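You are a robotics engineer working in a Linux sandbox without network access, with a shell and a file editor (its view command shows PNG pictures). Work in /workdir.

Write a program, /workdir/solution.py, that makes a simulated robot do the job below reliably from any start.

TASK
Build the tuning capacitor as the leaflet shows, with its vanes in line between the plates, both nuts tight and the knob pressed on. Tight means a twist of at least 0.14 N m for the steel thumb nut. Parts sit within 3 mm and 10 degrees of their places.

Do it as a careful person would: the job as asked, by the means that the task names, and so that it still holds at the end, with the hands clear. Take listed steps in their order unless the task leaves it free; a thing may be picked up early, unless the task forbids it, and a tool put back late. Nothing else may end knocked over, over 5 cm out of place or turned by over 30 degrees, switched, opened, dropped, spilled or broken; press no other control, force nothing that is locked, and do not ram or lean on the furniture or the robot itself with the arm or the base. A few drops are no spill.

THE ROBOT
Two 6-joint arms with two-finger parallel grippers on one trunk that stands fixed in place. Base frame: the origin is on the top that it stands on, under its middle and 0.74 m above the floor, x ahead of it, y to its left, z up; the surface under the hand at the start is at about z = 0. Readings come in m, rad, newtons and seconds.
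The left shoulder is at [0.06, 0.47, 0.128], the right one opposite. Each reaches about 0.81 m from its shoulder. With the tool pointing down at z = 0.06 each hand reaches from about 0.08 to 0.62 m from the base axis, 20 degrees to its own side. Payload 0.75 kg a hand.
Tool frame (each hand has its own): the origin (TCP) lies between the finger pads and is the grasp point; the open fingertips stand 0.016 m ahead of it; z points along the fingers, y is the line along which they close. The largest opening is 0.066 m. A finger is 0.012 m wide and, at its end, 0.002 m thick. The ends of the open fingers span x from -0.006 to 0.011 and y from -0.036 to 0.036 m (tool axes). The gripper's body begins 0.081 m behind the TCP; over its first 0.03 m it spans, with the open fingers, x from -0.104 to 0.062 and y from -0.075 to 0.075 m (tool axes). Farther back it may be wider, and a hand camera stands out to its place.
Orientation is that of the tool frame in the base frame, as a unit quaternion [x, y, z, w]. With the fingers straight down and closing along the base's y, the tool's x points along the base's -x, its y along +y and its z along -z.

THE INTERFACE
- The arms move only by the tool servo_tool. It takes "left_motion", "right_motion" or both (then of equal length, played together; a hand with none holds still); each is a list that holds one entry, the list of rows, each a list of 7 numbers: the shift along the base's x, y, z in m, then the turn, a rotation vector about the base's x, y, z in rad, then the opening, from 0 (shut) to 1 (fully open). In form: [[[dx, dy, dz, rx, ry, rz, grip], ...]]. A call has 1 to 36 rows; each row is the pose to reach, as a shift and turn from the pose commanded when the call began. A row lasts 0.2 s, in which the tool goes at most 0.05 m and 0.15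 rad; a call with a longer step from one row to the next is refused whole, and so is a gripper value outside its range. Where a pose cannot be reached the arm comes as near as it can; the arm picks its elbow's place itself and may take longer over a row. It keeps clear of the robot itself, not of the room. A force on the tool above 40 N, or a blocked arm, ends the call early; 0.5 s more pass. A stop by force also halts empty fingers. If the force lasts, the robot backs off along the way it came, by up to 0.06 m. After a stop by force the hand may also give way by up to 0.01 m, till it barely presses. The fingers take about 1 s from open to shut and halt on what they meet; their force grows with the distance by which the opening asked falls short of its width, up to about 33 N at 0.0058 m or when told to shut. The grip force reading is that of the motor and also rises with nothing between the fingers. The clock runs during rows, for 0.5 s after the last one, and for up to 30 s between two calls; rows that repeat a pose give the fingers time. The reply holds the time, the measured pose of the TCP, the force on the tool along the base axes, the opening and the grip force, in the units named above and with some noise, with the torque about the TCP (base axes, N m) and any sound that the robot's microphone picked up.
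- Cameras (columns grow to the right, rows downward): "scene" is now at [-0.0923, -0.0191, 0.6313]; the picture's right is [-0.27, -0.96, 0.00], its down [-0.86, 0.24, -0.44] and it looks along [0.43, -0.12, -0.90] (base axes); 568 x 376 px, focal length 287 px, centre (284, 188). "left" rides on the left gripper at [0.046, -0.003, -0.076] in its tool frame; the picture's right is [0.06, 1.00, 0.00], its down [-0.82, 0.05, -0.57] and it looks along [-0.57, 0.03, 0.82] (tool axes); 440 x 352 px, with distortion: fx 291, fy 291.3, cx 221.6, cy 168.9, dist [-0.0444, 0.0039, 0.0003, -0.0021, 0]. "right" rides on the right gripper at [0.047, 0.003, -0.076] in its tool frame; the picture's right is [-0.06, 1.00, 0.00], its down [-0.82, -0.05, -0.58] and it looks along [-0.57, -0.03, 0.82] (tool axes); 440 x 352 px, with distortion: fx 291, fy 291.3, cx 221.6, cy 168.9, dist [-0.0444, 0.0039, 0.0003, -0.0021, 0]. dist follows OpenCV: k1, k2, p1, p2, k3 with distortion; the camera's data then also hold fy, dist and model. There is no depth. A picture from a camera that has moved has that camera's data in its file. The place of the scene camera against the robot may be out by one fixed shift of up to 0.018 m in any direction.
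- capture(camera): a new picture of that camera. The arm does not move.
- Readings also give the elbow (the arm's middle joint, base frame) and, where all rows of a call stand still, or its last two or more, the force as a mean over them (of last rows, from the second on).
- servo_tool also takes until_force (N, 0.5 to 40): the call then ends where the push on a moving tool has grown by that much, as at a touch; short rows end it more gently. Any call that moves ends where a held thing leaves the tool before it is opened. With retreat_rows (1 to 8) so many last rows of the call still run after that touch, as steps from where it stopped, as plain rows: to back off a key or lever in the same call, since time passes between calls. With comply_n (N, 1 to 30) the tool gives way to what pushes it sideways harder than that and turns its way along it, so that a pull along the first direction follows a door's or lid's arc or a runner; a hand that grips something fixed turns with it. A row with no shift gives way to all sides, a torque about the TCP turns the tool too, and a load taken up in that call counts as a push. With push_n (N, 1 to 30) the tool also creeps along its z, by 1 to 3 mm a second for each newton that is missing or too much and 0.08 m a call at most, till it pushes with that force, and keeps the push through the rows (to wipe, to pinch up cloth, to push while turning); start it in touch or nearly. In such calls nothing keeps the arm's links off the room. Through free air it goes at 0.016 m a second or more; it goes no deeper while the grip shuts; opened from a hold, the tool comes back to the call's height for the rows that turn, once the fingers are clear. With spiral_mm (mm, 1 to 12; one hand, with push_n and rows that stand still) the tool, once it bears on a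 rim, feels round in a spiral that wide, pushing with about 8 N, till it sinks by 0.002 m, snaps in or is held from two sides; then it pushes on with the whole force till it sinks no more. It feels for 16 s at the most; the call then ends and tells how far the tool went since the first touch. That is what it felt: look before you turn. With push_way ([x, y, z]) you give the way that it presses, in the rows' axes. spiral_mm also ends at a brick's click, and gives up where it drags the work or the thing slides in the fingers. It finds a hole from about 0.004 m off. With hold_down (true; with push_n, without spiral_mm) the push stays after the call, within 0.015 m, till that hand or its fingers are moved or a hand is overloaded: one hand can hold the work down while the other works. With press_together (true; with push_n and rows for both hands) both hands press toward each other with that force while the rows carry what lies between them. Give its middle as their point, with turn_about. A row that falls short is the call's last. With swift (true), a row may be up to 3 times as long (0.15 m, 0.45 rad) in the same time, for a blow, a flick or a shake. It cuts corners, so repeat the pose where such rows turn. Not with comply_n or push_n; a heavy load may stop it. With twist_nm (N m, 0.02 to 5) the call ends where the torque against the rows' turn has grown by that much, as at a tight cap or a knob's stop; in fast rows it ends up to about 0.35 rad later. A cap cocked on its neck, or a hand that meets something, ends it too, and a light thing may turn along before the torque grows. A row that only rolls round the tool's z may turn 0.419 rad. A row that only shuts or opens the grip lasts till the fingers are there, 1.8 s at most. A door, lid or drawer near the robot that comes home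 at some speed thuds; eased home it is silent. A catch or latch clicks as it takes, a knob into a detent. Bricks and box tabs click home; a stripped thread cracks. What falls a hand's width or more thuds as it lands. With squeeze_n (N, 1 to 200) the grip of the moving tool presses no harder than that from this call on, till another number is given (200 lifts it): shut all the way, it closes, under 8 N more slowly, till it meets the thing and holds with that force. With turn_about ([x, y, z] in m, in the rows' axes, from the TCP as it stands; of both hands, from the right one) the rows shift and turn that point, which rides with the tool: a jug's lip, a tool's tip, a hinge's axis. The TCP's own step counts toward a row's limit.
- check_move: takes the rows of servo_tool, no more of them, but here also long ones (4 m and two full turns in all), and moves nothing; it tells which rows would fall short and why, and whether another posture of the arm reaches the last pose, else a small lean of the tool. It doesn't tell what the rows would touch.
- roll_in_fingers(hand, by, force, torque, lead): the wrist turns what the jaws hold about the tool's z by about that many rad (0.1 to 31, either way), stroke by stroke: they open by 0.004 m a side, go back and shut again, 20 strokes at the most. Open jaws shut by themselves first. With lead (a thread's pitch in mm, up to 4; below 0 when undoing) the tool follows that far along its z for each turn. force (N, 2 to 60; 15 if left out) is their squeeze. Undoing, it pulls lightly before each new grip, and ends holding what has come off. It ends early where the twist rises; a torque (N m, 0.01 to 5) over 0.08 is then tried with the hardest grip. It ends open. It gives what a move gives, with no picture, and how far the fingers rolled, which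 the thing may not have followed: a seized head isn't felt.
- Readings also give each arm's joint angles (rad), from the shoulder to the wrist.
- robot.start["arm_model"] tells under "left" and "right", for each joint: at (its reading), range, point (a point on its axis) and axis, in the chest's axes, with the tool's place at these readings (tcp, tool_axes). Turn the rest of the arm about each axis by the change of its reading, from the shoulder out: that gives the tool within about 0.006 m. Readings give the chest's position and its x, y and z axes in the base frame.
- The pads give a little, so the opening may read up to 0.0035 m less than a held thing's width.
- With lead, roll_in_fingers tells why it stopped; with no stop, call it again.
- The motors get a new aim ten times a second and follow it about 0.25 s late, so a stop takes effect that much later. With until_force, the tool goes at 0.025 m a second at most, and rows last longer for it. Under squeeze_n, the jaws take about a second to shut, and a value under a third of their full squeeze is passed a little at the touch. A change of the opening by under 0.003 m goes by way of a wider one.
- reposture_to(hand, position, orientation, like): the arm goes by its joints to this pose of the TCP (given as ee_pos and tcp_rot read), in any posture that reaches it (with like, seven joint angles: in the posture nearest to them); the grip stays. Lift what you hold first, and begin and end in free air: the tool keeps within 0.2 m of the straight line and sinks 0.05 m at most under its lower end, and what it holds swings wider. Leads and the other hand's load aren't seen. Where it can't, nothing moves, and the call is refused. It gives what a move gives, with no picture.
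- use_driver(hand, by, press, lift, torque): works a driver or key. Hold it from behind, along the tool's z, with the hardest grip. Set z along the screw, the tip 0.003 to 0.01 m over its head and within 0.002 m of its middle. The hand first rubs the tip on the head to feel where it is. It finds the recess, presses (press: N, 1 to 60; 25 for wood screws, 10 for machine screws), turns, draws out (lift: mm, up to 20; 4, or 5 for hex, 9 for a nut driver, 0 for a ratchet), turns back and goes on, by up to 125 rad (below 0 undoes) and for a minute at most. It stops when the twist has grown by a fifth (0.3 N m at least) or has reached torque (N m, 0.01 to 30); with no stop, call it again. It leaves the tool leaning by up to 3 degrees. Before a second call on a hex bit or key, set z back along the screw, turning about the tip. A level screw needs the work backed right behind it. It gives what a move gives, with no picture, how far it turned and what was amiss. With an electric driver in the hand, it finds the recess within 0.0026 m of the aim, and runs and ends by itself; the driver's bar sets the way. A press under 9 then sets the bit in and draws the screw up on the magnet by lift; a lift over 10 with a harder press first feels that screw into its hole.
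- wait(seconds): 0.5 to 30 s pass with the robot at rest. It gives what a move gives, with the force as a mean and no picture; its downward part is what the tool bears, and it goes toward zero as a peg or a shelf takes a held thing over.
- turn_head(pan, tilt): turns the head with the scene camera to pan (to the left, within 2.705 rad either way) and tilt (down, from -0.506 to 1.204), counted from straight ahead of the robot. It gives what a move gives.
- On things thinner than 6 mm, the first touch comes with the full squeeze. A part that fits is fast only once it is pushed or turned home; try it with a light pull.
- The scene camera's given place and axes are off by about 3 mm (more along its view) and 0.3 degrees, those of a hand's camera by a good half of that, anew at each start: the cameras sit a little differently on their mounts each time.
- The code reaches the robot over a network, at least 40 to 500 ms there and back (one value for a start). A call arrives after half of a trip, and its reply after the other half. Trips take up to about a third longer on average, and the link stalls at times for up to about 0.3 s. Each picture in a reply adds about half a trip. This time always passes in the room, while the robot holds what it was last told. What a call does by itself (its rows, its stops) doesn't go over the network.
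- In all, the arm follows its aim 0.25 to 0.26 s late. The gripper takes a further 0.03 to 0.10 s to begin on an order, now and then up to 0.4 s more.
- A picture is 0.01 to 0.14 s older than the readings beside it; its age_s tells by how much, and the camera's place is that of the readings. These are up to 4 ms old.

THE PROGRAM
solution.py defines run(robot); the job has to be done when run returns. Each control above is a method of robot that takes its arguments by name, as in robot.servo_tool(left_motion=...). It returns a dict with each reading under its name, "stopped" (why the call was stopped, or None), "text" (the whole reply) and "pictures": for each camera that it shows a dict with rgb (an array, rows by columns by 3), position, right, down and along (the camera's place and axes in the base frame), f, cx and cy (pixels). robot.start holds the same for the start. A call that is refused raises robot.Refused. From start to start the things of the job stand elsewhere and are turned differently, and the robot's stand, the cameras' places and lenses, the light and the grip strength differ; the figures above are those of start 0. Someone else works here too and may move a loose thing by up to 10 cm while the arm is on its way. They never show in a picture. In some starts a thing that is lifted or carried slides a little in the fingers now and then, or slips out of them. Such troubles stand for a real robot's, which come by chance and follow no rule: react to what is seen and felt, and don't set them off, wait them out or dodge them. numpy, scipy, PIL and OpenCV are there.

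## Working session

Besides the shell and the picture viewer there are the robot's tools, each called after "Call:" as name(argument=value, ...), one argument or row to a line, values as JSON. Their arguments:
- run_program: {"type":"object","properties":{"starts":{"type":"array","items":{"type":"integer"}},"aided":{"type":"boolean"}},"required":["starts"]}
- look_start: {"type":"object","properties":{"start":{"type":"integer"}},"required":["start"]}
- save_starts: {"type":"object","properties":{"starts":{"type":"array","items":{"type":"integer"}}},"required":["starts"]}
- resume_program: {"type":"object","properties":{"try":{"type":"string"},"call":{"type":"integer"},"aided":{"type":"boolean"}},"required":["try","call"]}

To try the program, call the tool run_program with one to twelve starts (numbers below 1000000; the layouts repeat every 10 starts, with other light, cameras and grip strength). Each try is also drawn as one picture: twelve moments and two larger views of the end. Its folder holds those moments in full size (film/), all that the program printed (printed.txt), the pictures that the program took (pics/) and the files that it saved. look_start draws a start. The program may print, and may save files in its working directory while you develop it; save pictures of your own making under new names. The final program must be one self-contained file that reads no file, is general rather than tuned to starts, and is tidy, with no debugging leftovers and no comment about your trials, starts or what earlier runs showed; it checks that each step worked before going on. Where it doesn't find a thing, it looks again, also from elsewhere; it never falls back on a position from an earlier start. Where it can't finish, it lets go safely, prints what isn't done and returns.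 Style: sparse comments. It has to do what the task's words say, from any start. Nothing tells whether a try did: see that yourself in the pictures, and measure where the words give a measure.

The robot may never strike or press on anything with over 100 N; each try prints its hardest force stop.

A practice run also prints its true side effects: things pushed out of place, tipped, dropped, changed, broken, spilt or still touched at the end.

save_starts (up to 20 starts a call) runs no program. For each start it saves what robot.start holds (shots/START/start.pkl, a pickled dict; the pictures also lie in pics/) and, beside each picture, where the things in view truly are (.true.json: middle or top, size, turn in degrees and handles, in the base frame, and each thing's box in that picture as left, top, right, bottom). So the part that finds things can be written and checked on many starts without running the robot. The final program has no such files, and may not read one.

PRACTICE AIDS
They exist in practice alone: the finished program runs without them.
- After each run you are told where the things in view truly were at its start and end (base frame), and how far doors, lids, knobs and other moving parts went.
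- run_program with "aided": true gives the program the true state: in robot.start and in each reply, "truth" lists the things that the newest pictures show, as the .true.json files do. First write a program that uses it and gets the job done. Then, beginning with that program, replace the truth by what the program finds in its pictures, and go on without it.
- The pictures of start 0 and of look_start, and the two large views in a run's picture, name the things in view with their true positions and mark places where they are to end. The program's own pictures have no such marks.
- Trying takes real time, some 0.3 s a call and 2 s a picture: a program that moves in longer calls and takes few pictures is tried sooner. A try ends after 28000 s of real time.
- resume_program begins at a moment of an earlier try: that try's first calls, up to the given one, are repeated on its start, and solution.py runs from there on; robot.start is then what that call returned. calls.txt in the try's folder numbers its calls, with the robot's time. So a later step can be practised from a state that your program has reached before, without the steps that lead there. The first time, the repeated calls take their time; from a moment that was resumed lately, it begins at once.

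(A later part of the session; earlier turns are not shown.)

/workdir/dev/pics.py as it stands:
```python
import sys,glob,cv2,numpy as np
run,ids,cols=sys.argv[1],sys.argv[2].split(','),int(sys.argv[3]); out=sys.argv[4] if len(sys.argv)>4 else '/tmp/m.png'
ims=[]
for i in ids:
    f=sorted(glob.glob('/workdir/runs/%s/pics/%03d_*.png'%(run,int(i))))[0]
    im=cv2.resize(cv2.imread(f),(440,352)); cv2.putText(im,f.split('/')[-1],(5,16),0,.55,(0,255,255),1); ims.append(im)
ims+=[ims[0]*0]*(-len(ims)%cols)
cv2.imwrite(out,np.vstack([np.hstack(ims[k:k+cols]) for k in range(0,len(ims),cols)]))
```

View /tmp/a.png

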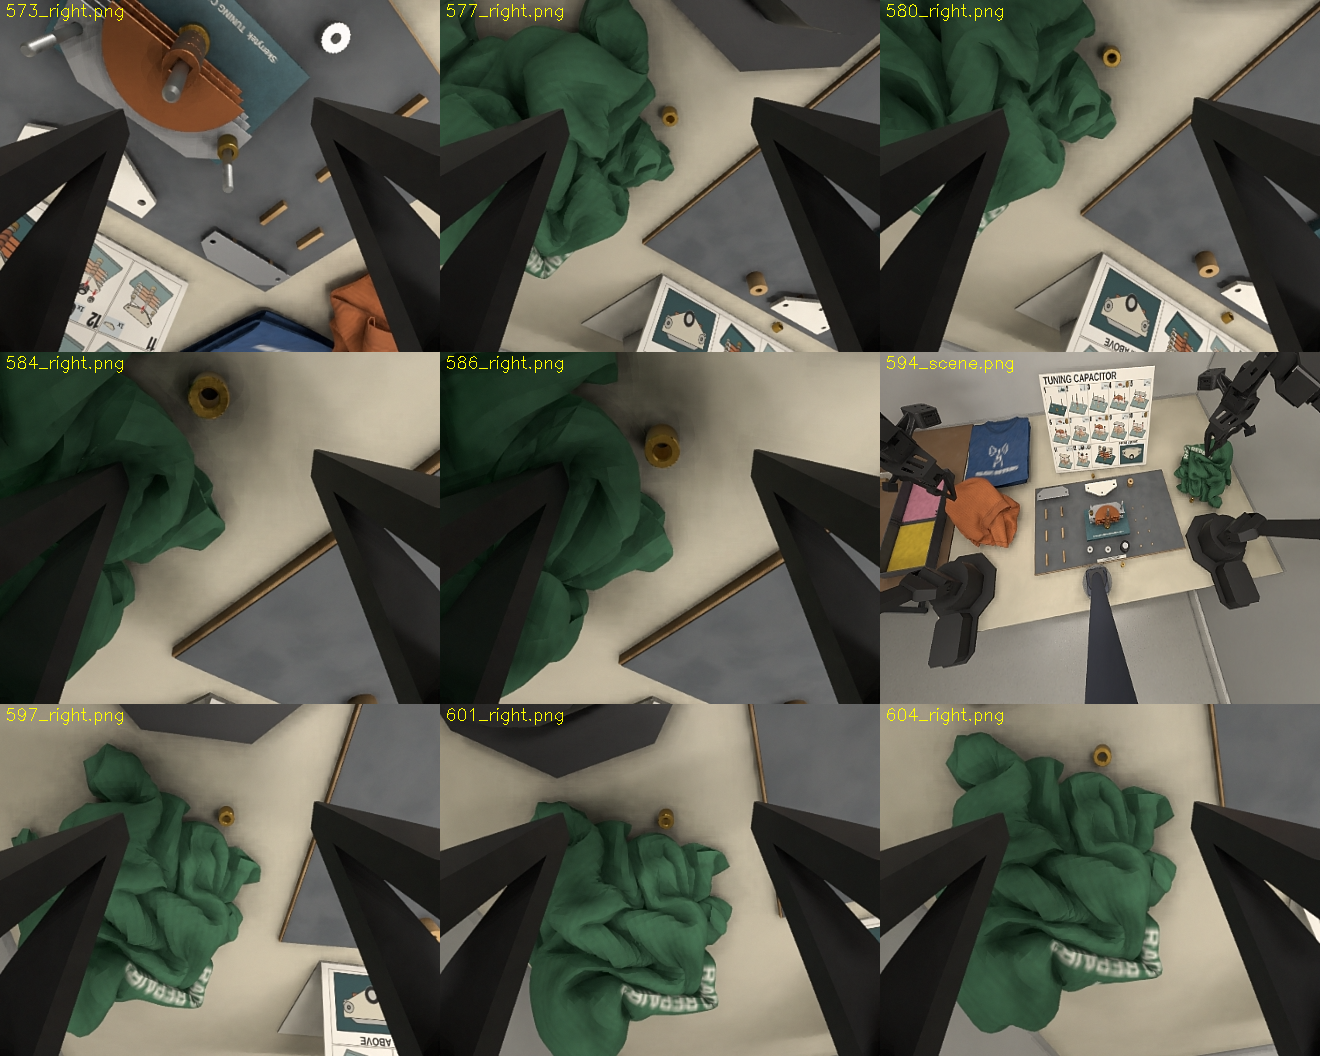

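View /tmp/b.png

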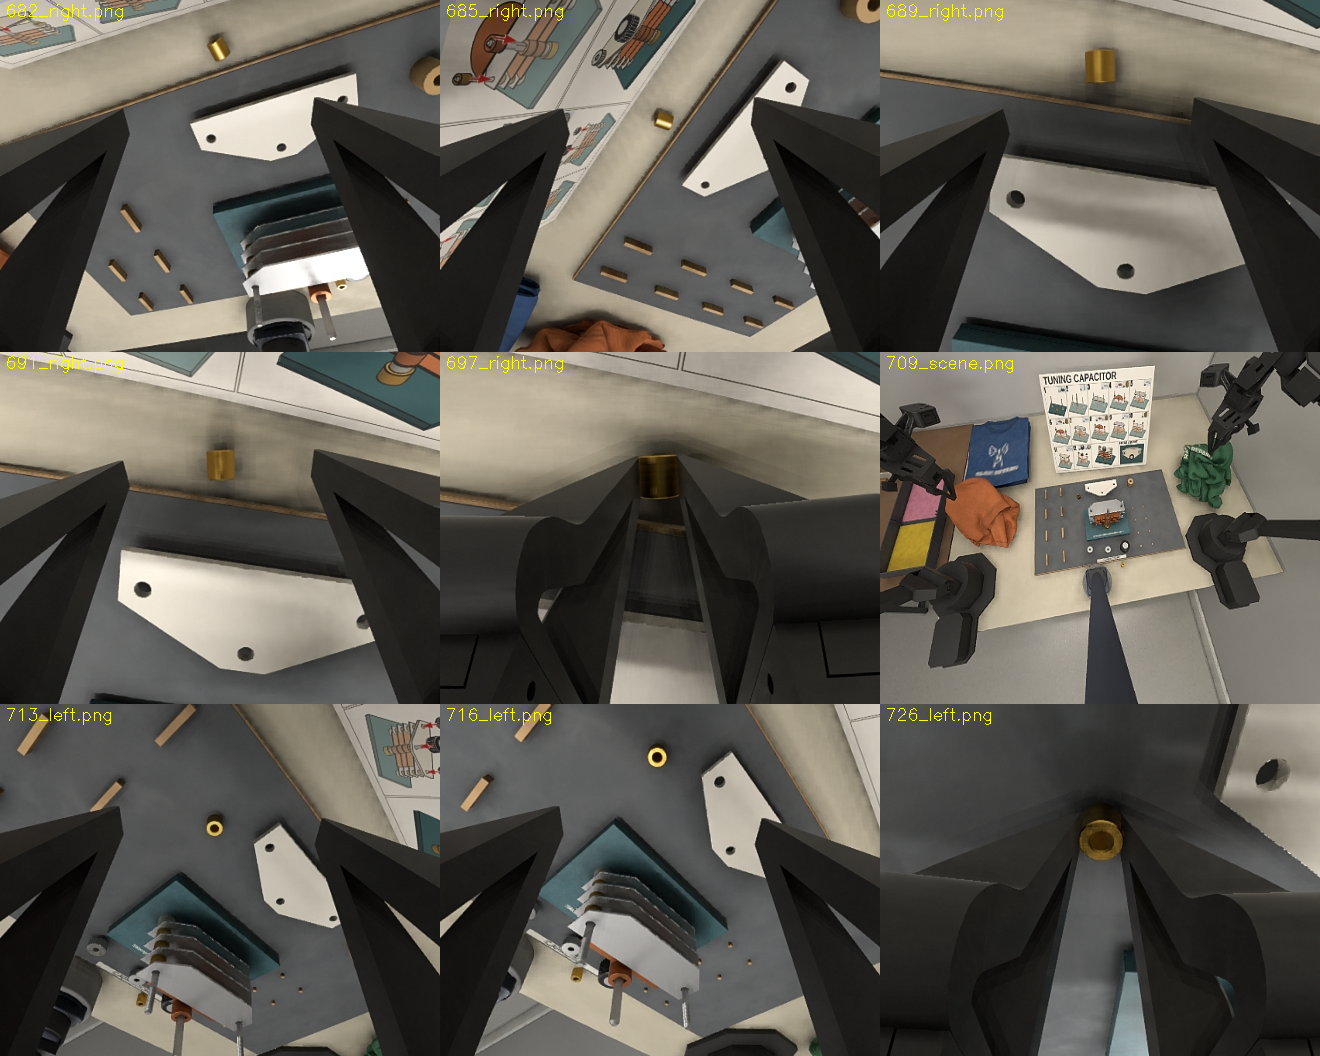

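View /tmp/c.png

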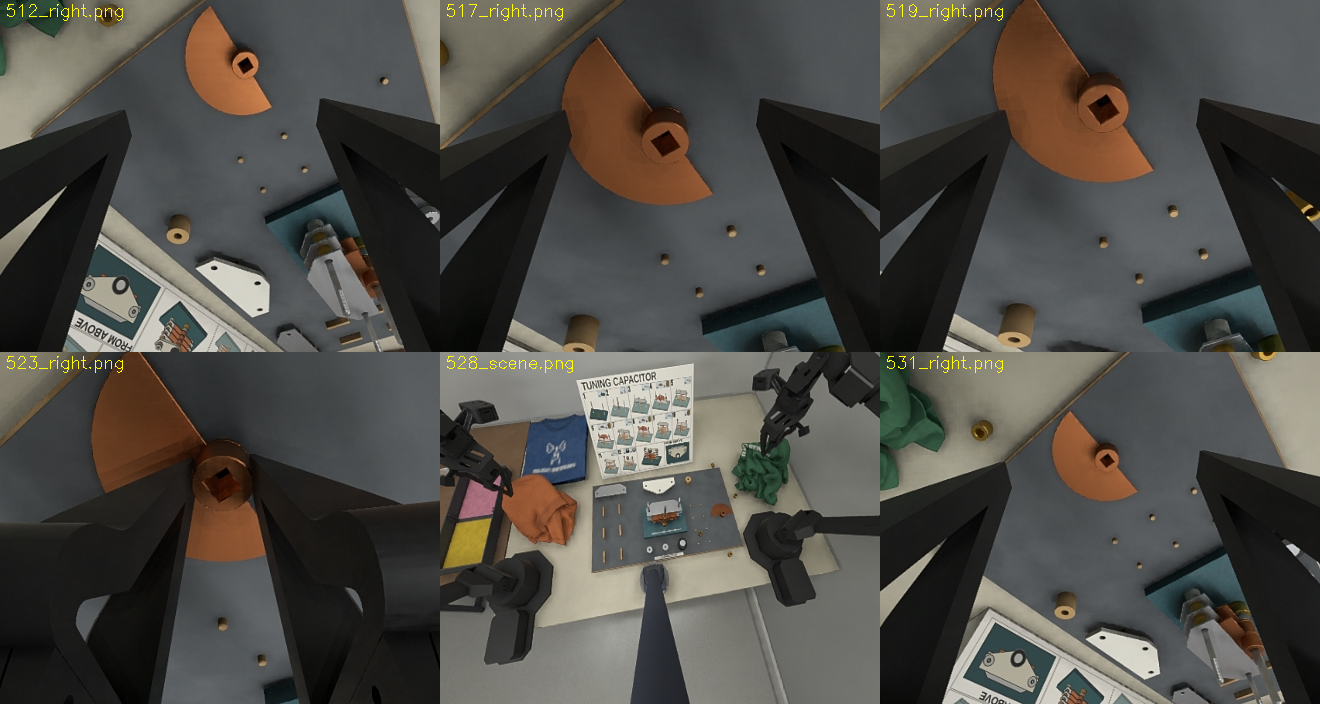

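```bash
cd /workdir && ls runs/024_start97/pics | grep png | awk -F_ '$1>=770 && $1<=860' | tr '\n' ' '; python3 - <<'E'
import glob,cv2,numpy as np
A,B=[],[]
for s in range(90,102):
    f=sorted(glob.glob('/workdir/runs/024_start%d/film/*.png'%s))[-1]
    im=cv2.imread(f); h,w=im.shape[:2]
    im=cv2.resize(im[int(.25*h):int(.8*h),int(.25*w):int(.85*w)],(440,268),interpolation=cv2.INTER_CUBIC); cv2.putText(im,str(s),(5,16),0,.6,(0,255,255),2); A.append(im)
    f=sorted(glob.glob('/workdir/runs/024_start%d/pics/*.png'%s),key=lambda p:int(p.split('/')[-1].split('_')[0]))[-1]
    im=cv2.resize(cv2.imread(f),(440,352)); cv2.putText(im,str(s),(5,16),0,.6,(0,255,255),2); B.append(im)
cv2.imwrite('/tmp/a.png',np.vstack([np.hstack(A[k:k+3]) for k in range(0,12,3)]))
cv2.imwrite('/tmp/b.png',np.vstack([np.hstack(B[k:k+4]) for k in range(0,12,4)]))
E
```

```text
770_right.png 774_right.png 777_right.png 784_right.png 786_right.png 788_right.png 793_right.png 797_right.png 800_right.png 804_right.png 806_right.png 810_right.png 814_right.png 816_right.png 825_right.png 829_right.png 832_right.png 836_right.png 838_right.png 842_right.png 846_right.png 848_right.png 853_right.png 855_right.png 858_right.png 
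```

View /tmp/a.png

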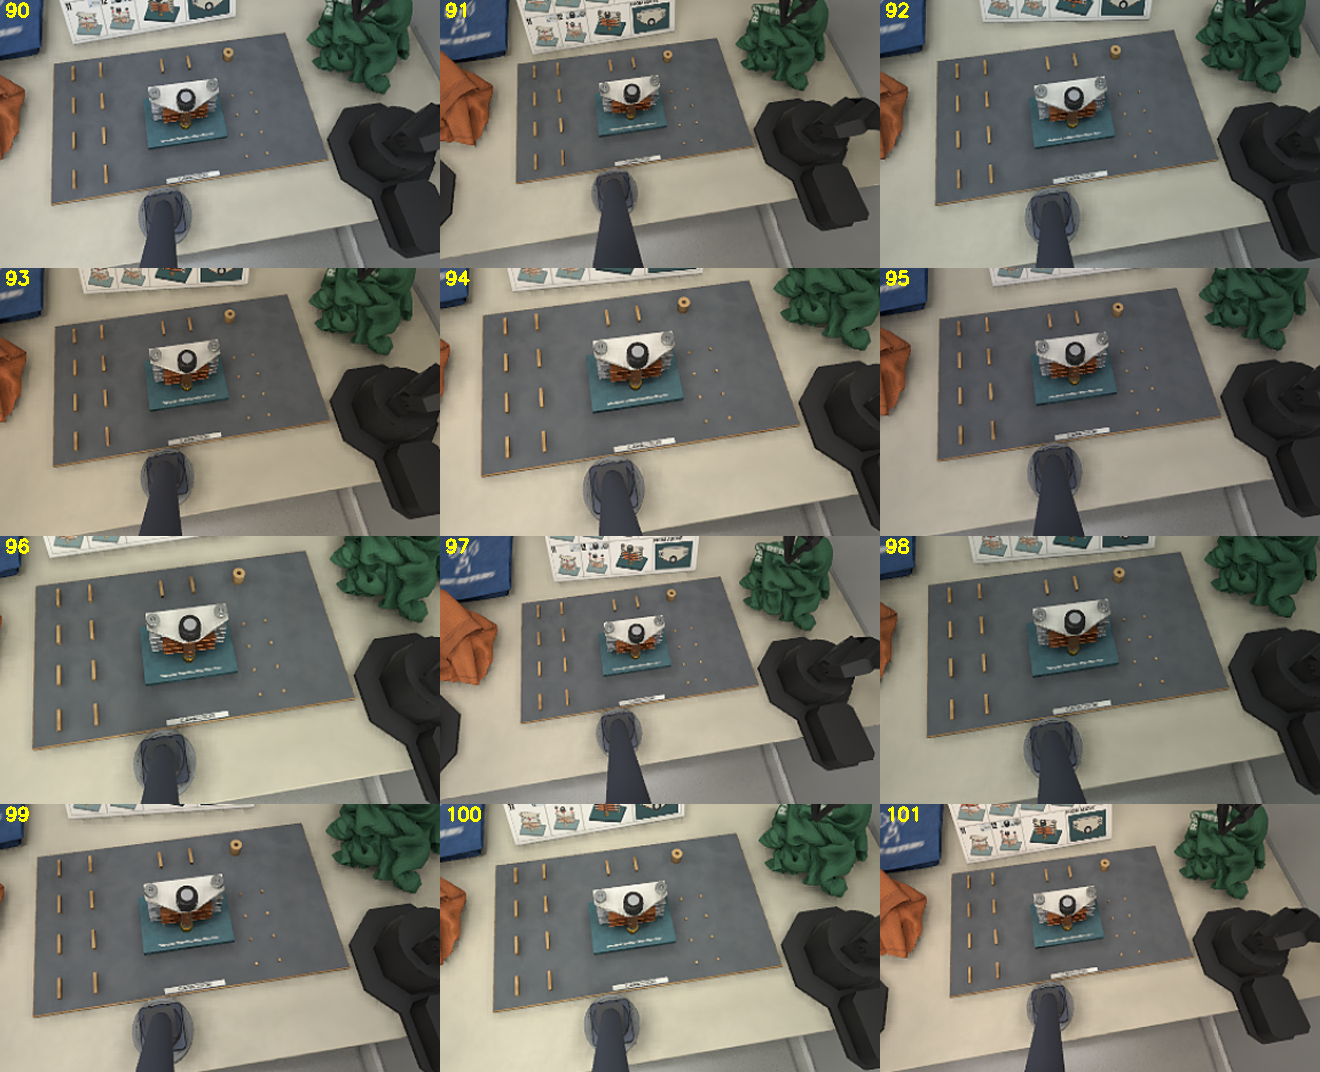

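View /tmp/b.png

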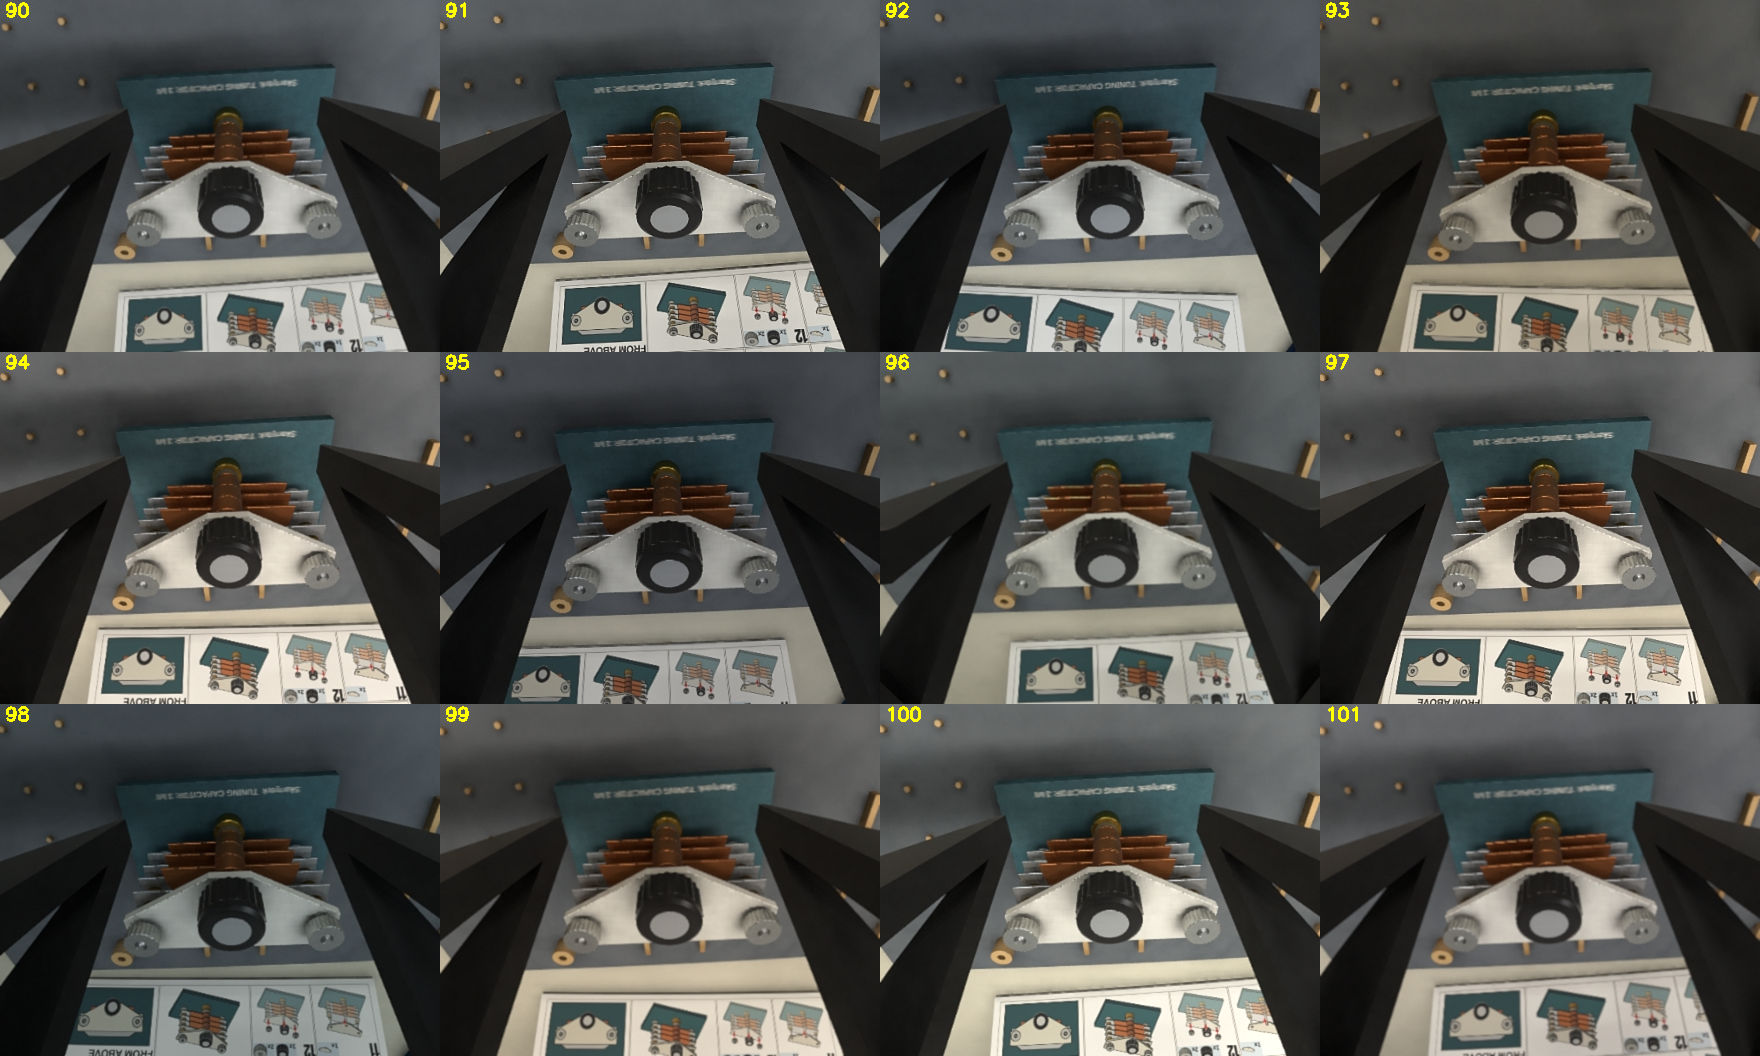

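```bash
cd /workdir && python3 dev/pics.py 024_start97 788,793,797,800,804,806,810,814,816,825,829,832 4 /tmp/a.png; for s in $(seq 90 101); do cmp -s runs/024_start$s/solution.py solution.py && echo -n "same "; done; echo; for s in $(seq 90 101); do echo -n "$s:$(ls runs/024_start$s/pics | grep -c scene.png) "; done; echo
```

```text
same same same same same same same same same same same same 
90:3 91:6 92:3 93:3 94:5 95:4 96:4 97:5 98:5 99:3 100:3 101:5 
```

View /tmp/a.png

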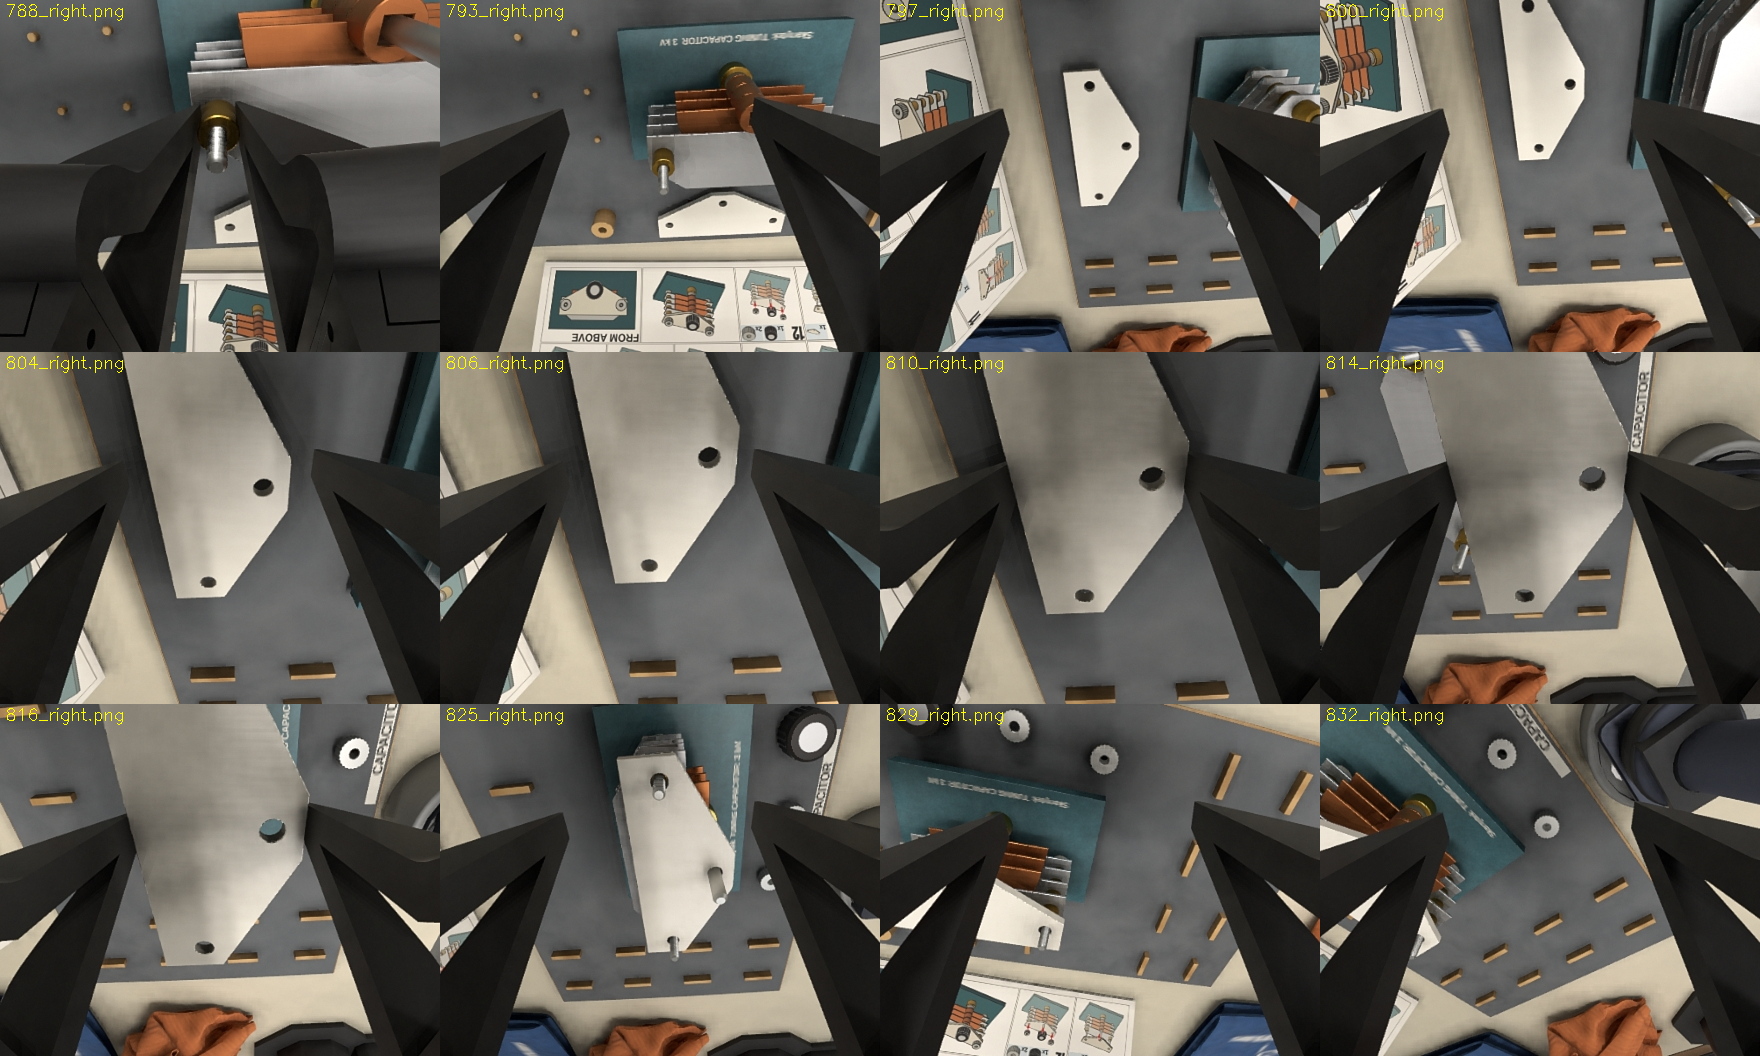

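```bash
cd /workdir && python3 - <<'E'
import glob,cv2,numpy as np
rows=[]
for s in (91,94,95,96,98,101):
    fs=sorted(glob.glob('/workdir/runs/024_start%d/pics/*.png'%s),key=lambda p:int(p.split('/')[-1].split('_')[0]))
    sc=[i for i,f in enumerate(fs) if f.endswith('scene.png')][3:]
    for i in sc:
        if s==91 and '528' in fs[i]: continue
        r=[]
        for k in (i-4,i-2,i-1,i+1,i+2):
            im=cv2.resize(cv2.imread(fs[k]),(330,264),interpolation=cv2.INTER_AREA); cv2.putText(im,'%d %s'%(s,fs[k].split('/')[-1][:-4]),(5,16),0,.5,(0,255,255),1); r.append(im)
        rows.append(np.hstack(r))
print(len(rows))
cv2.imwrite('/tmp/a.png',np.vstack(rows[:5])); cv2.imwrite('/tmp/b.png',np.vstack(rows[5:]))
E
```

```text
10
```

View /tmp/a.png

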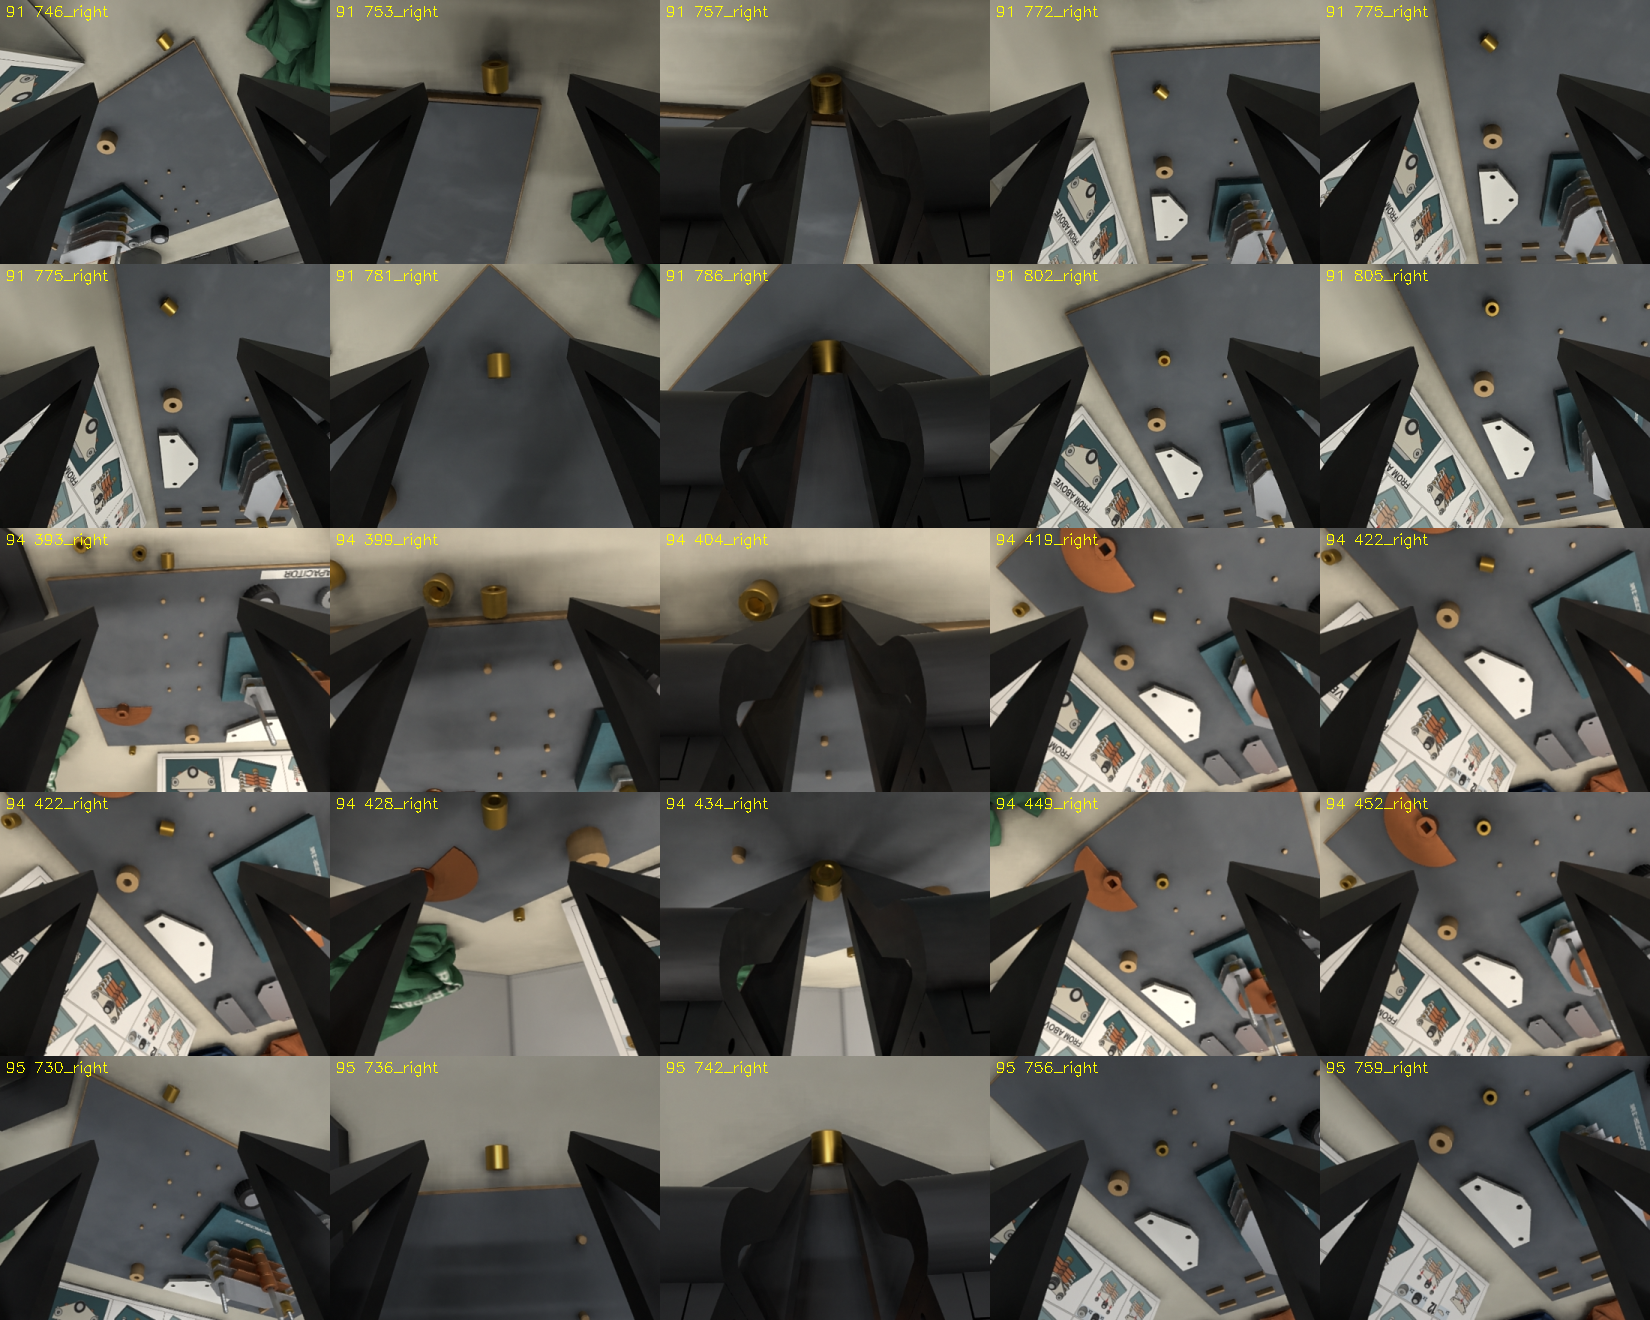

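View /tmp/b.png

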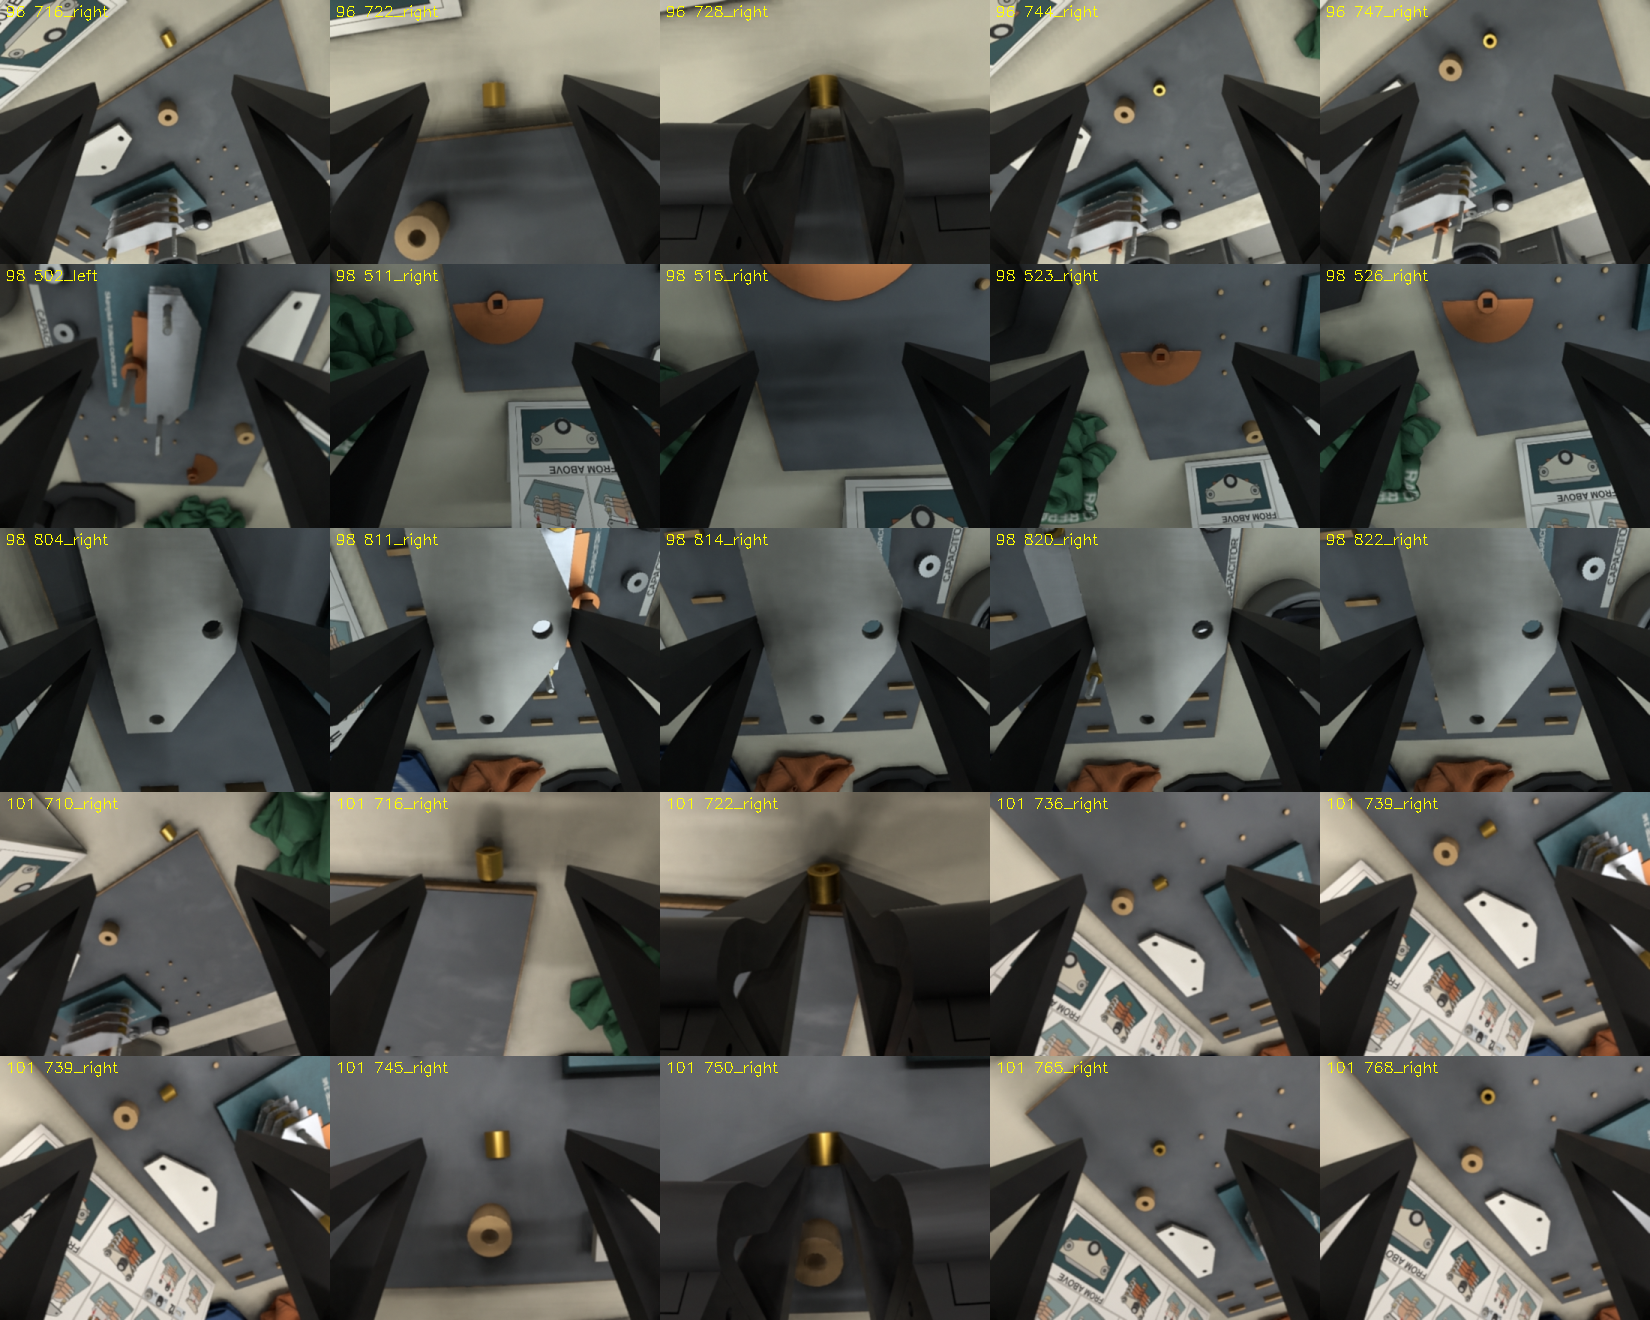

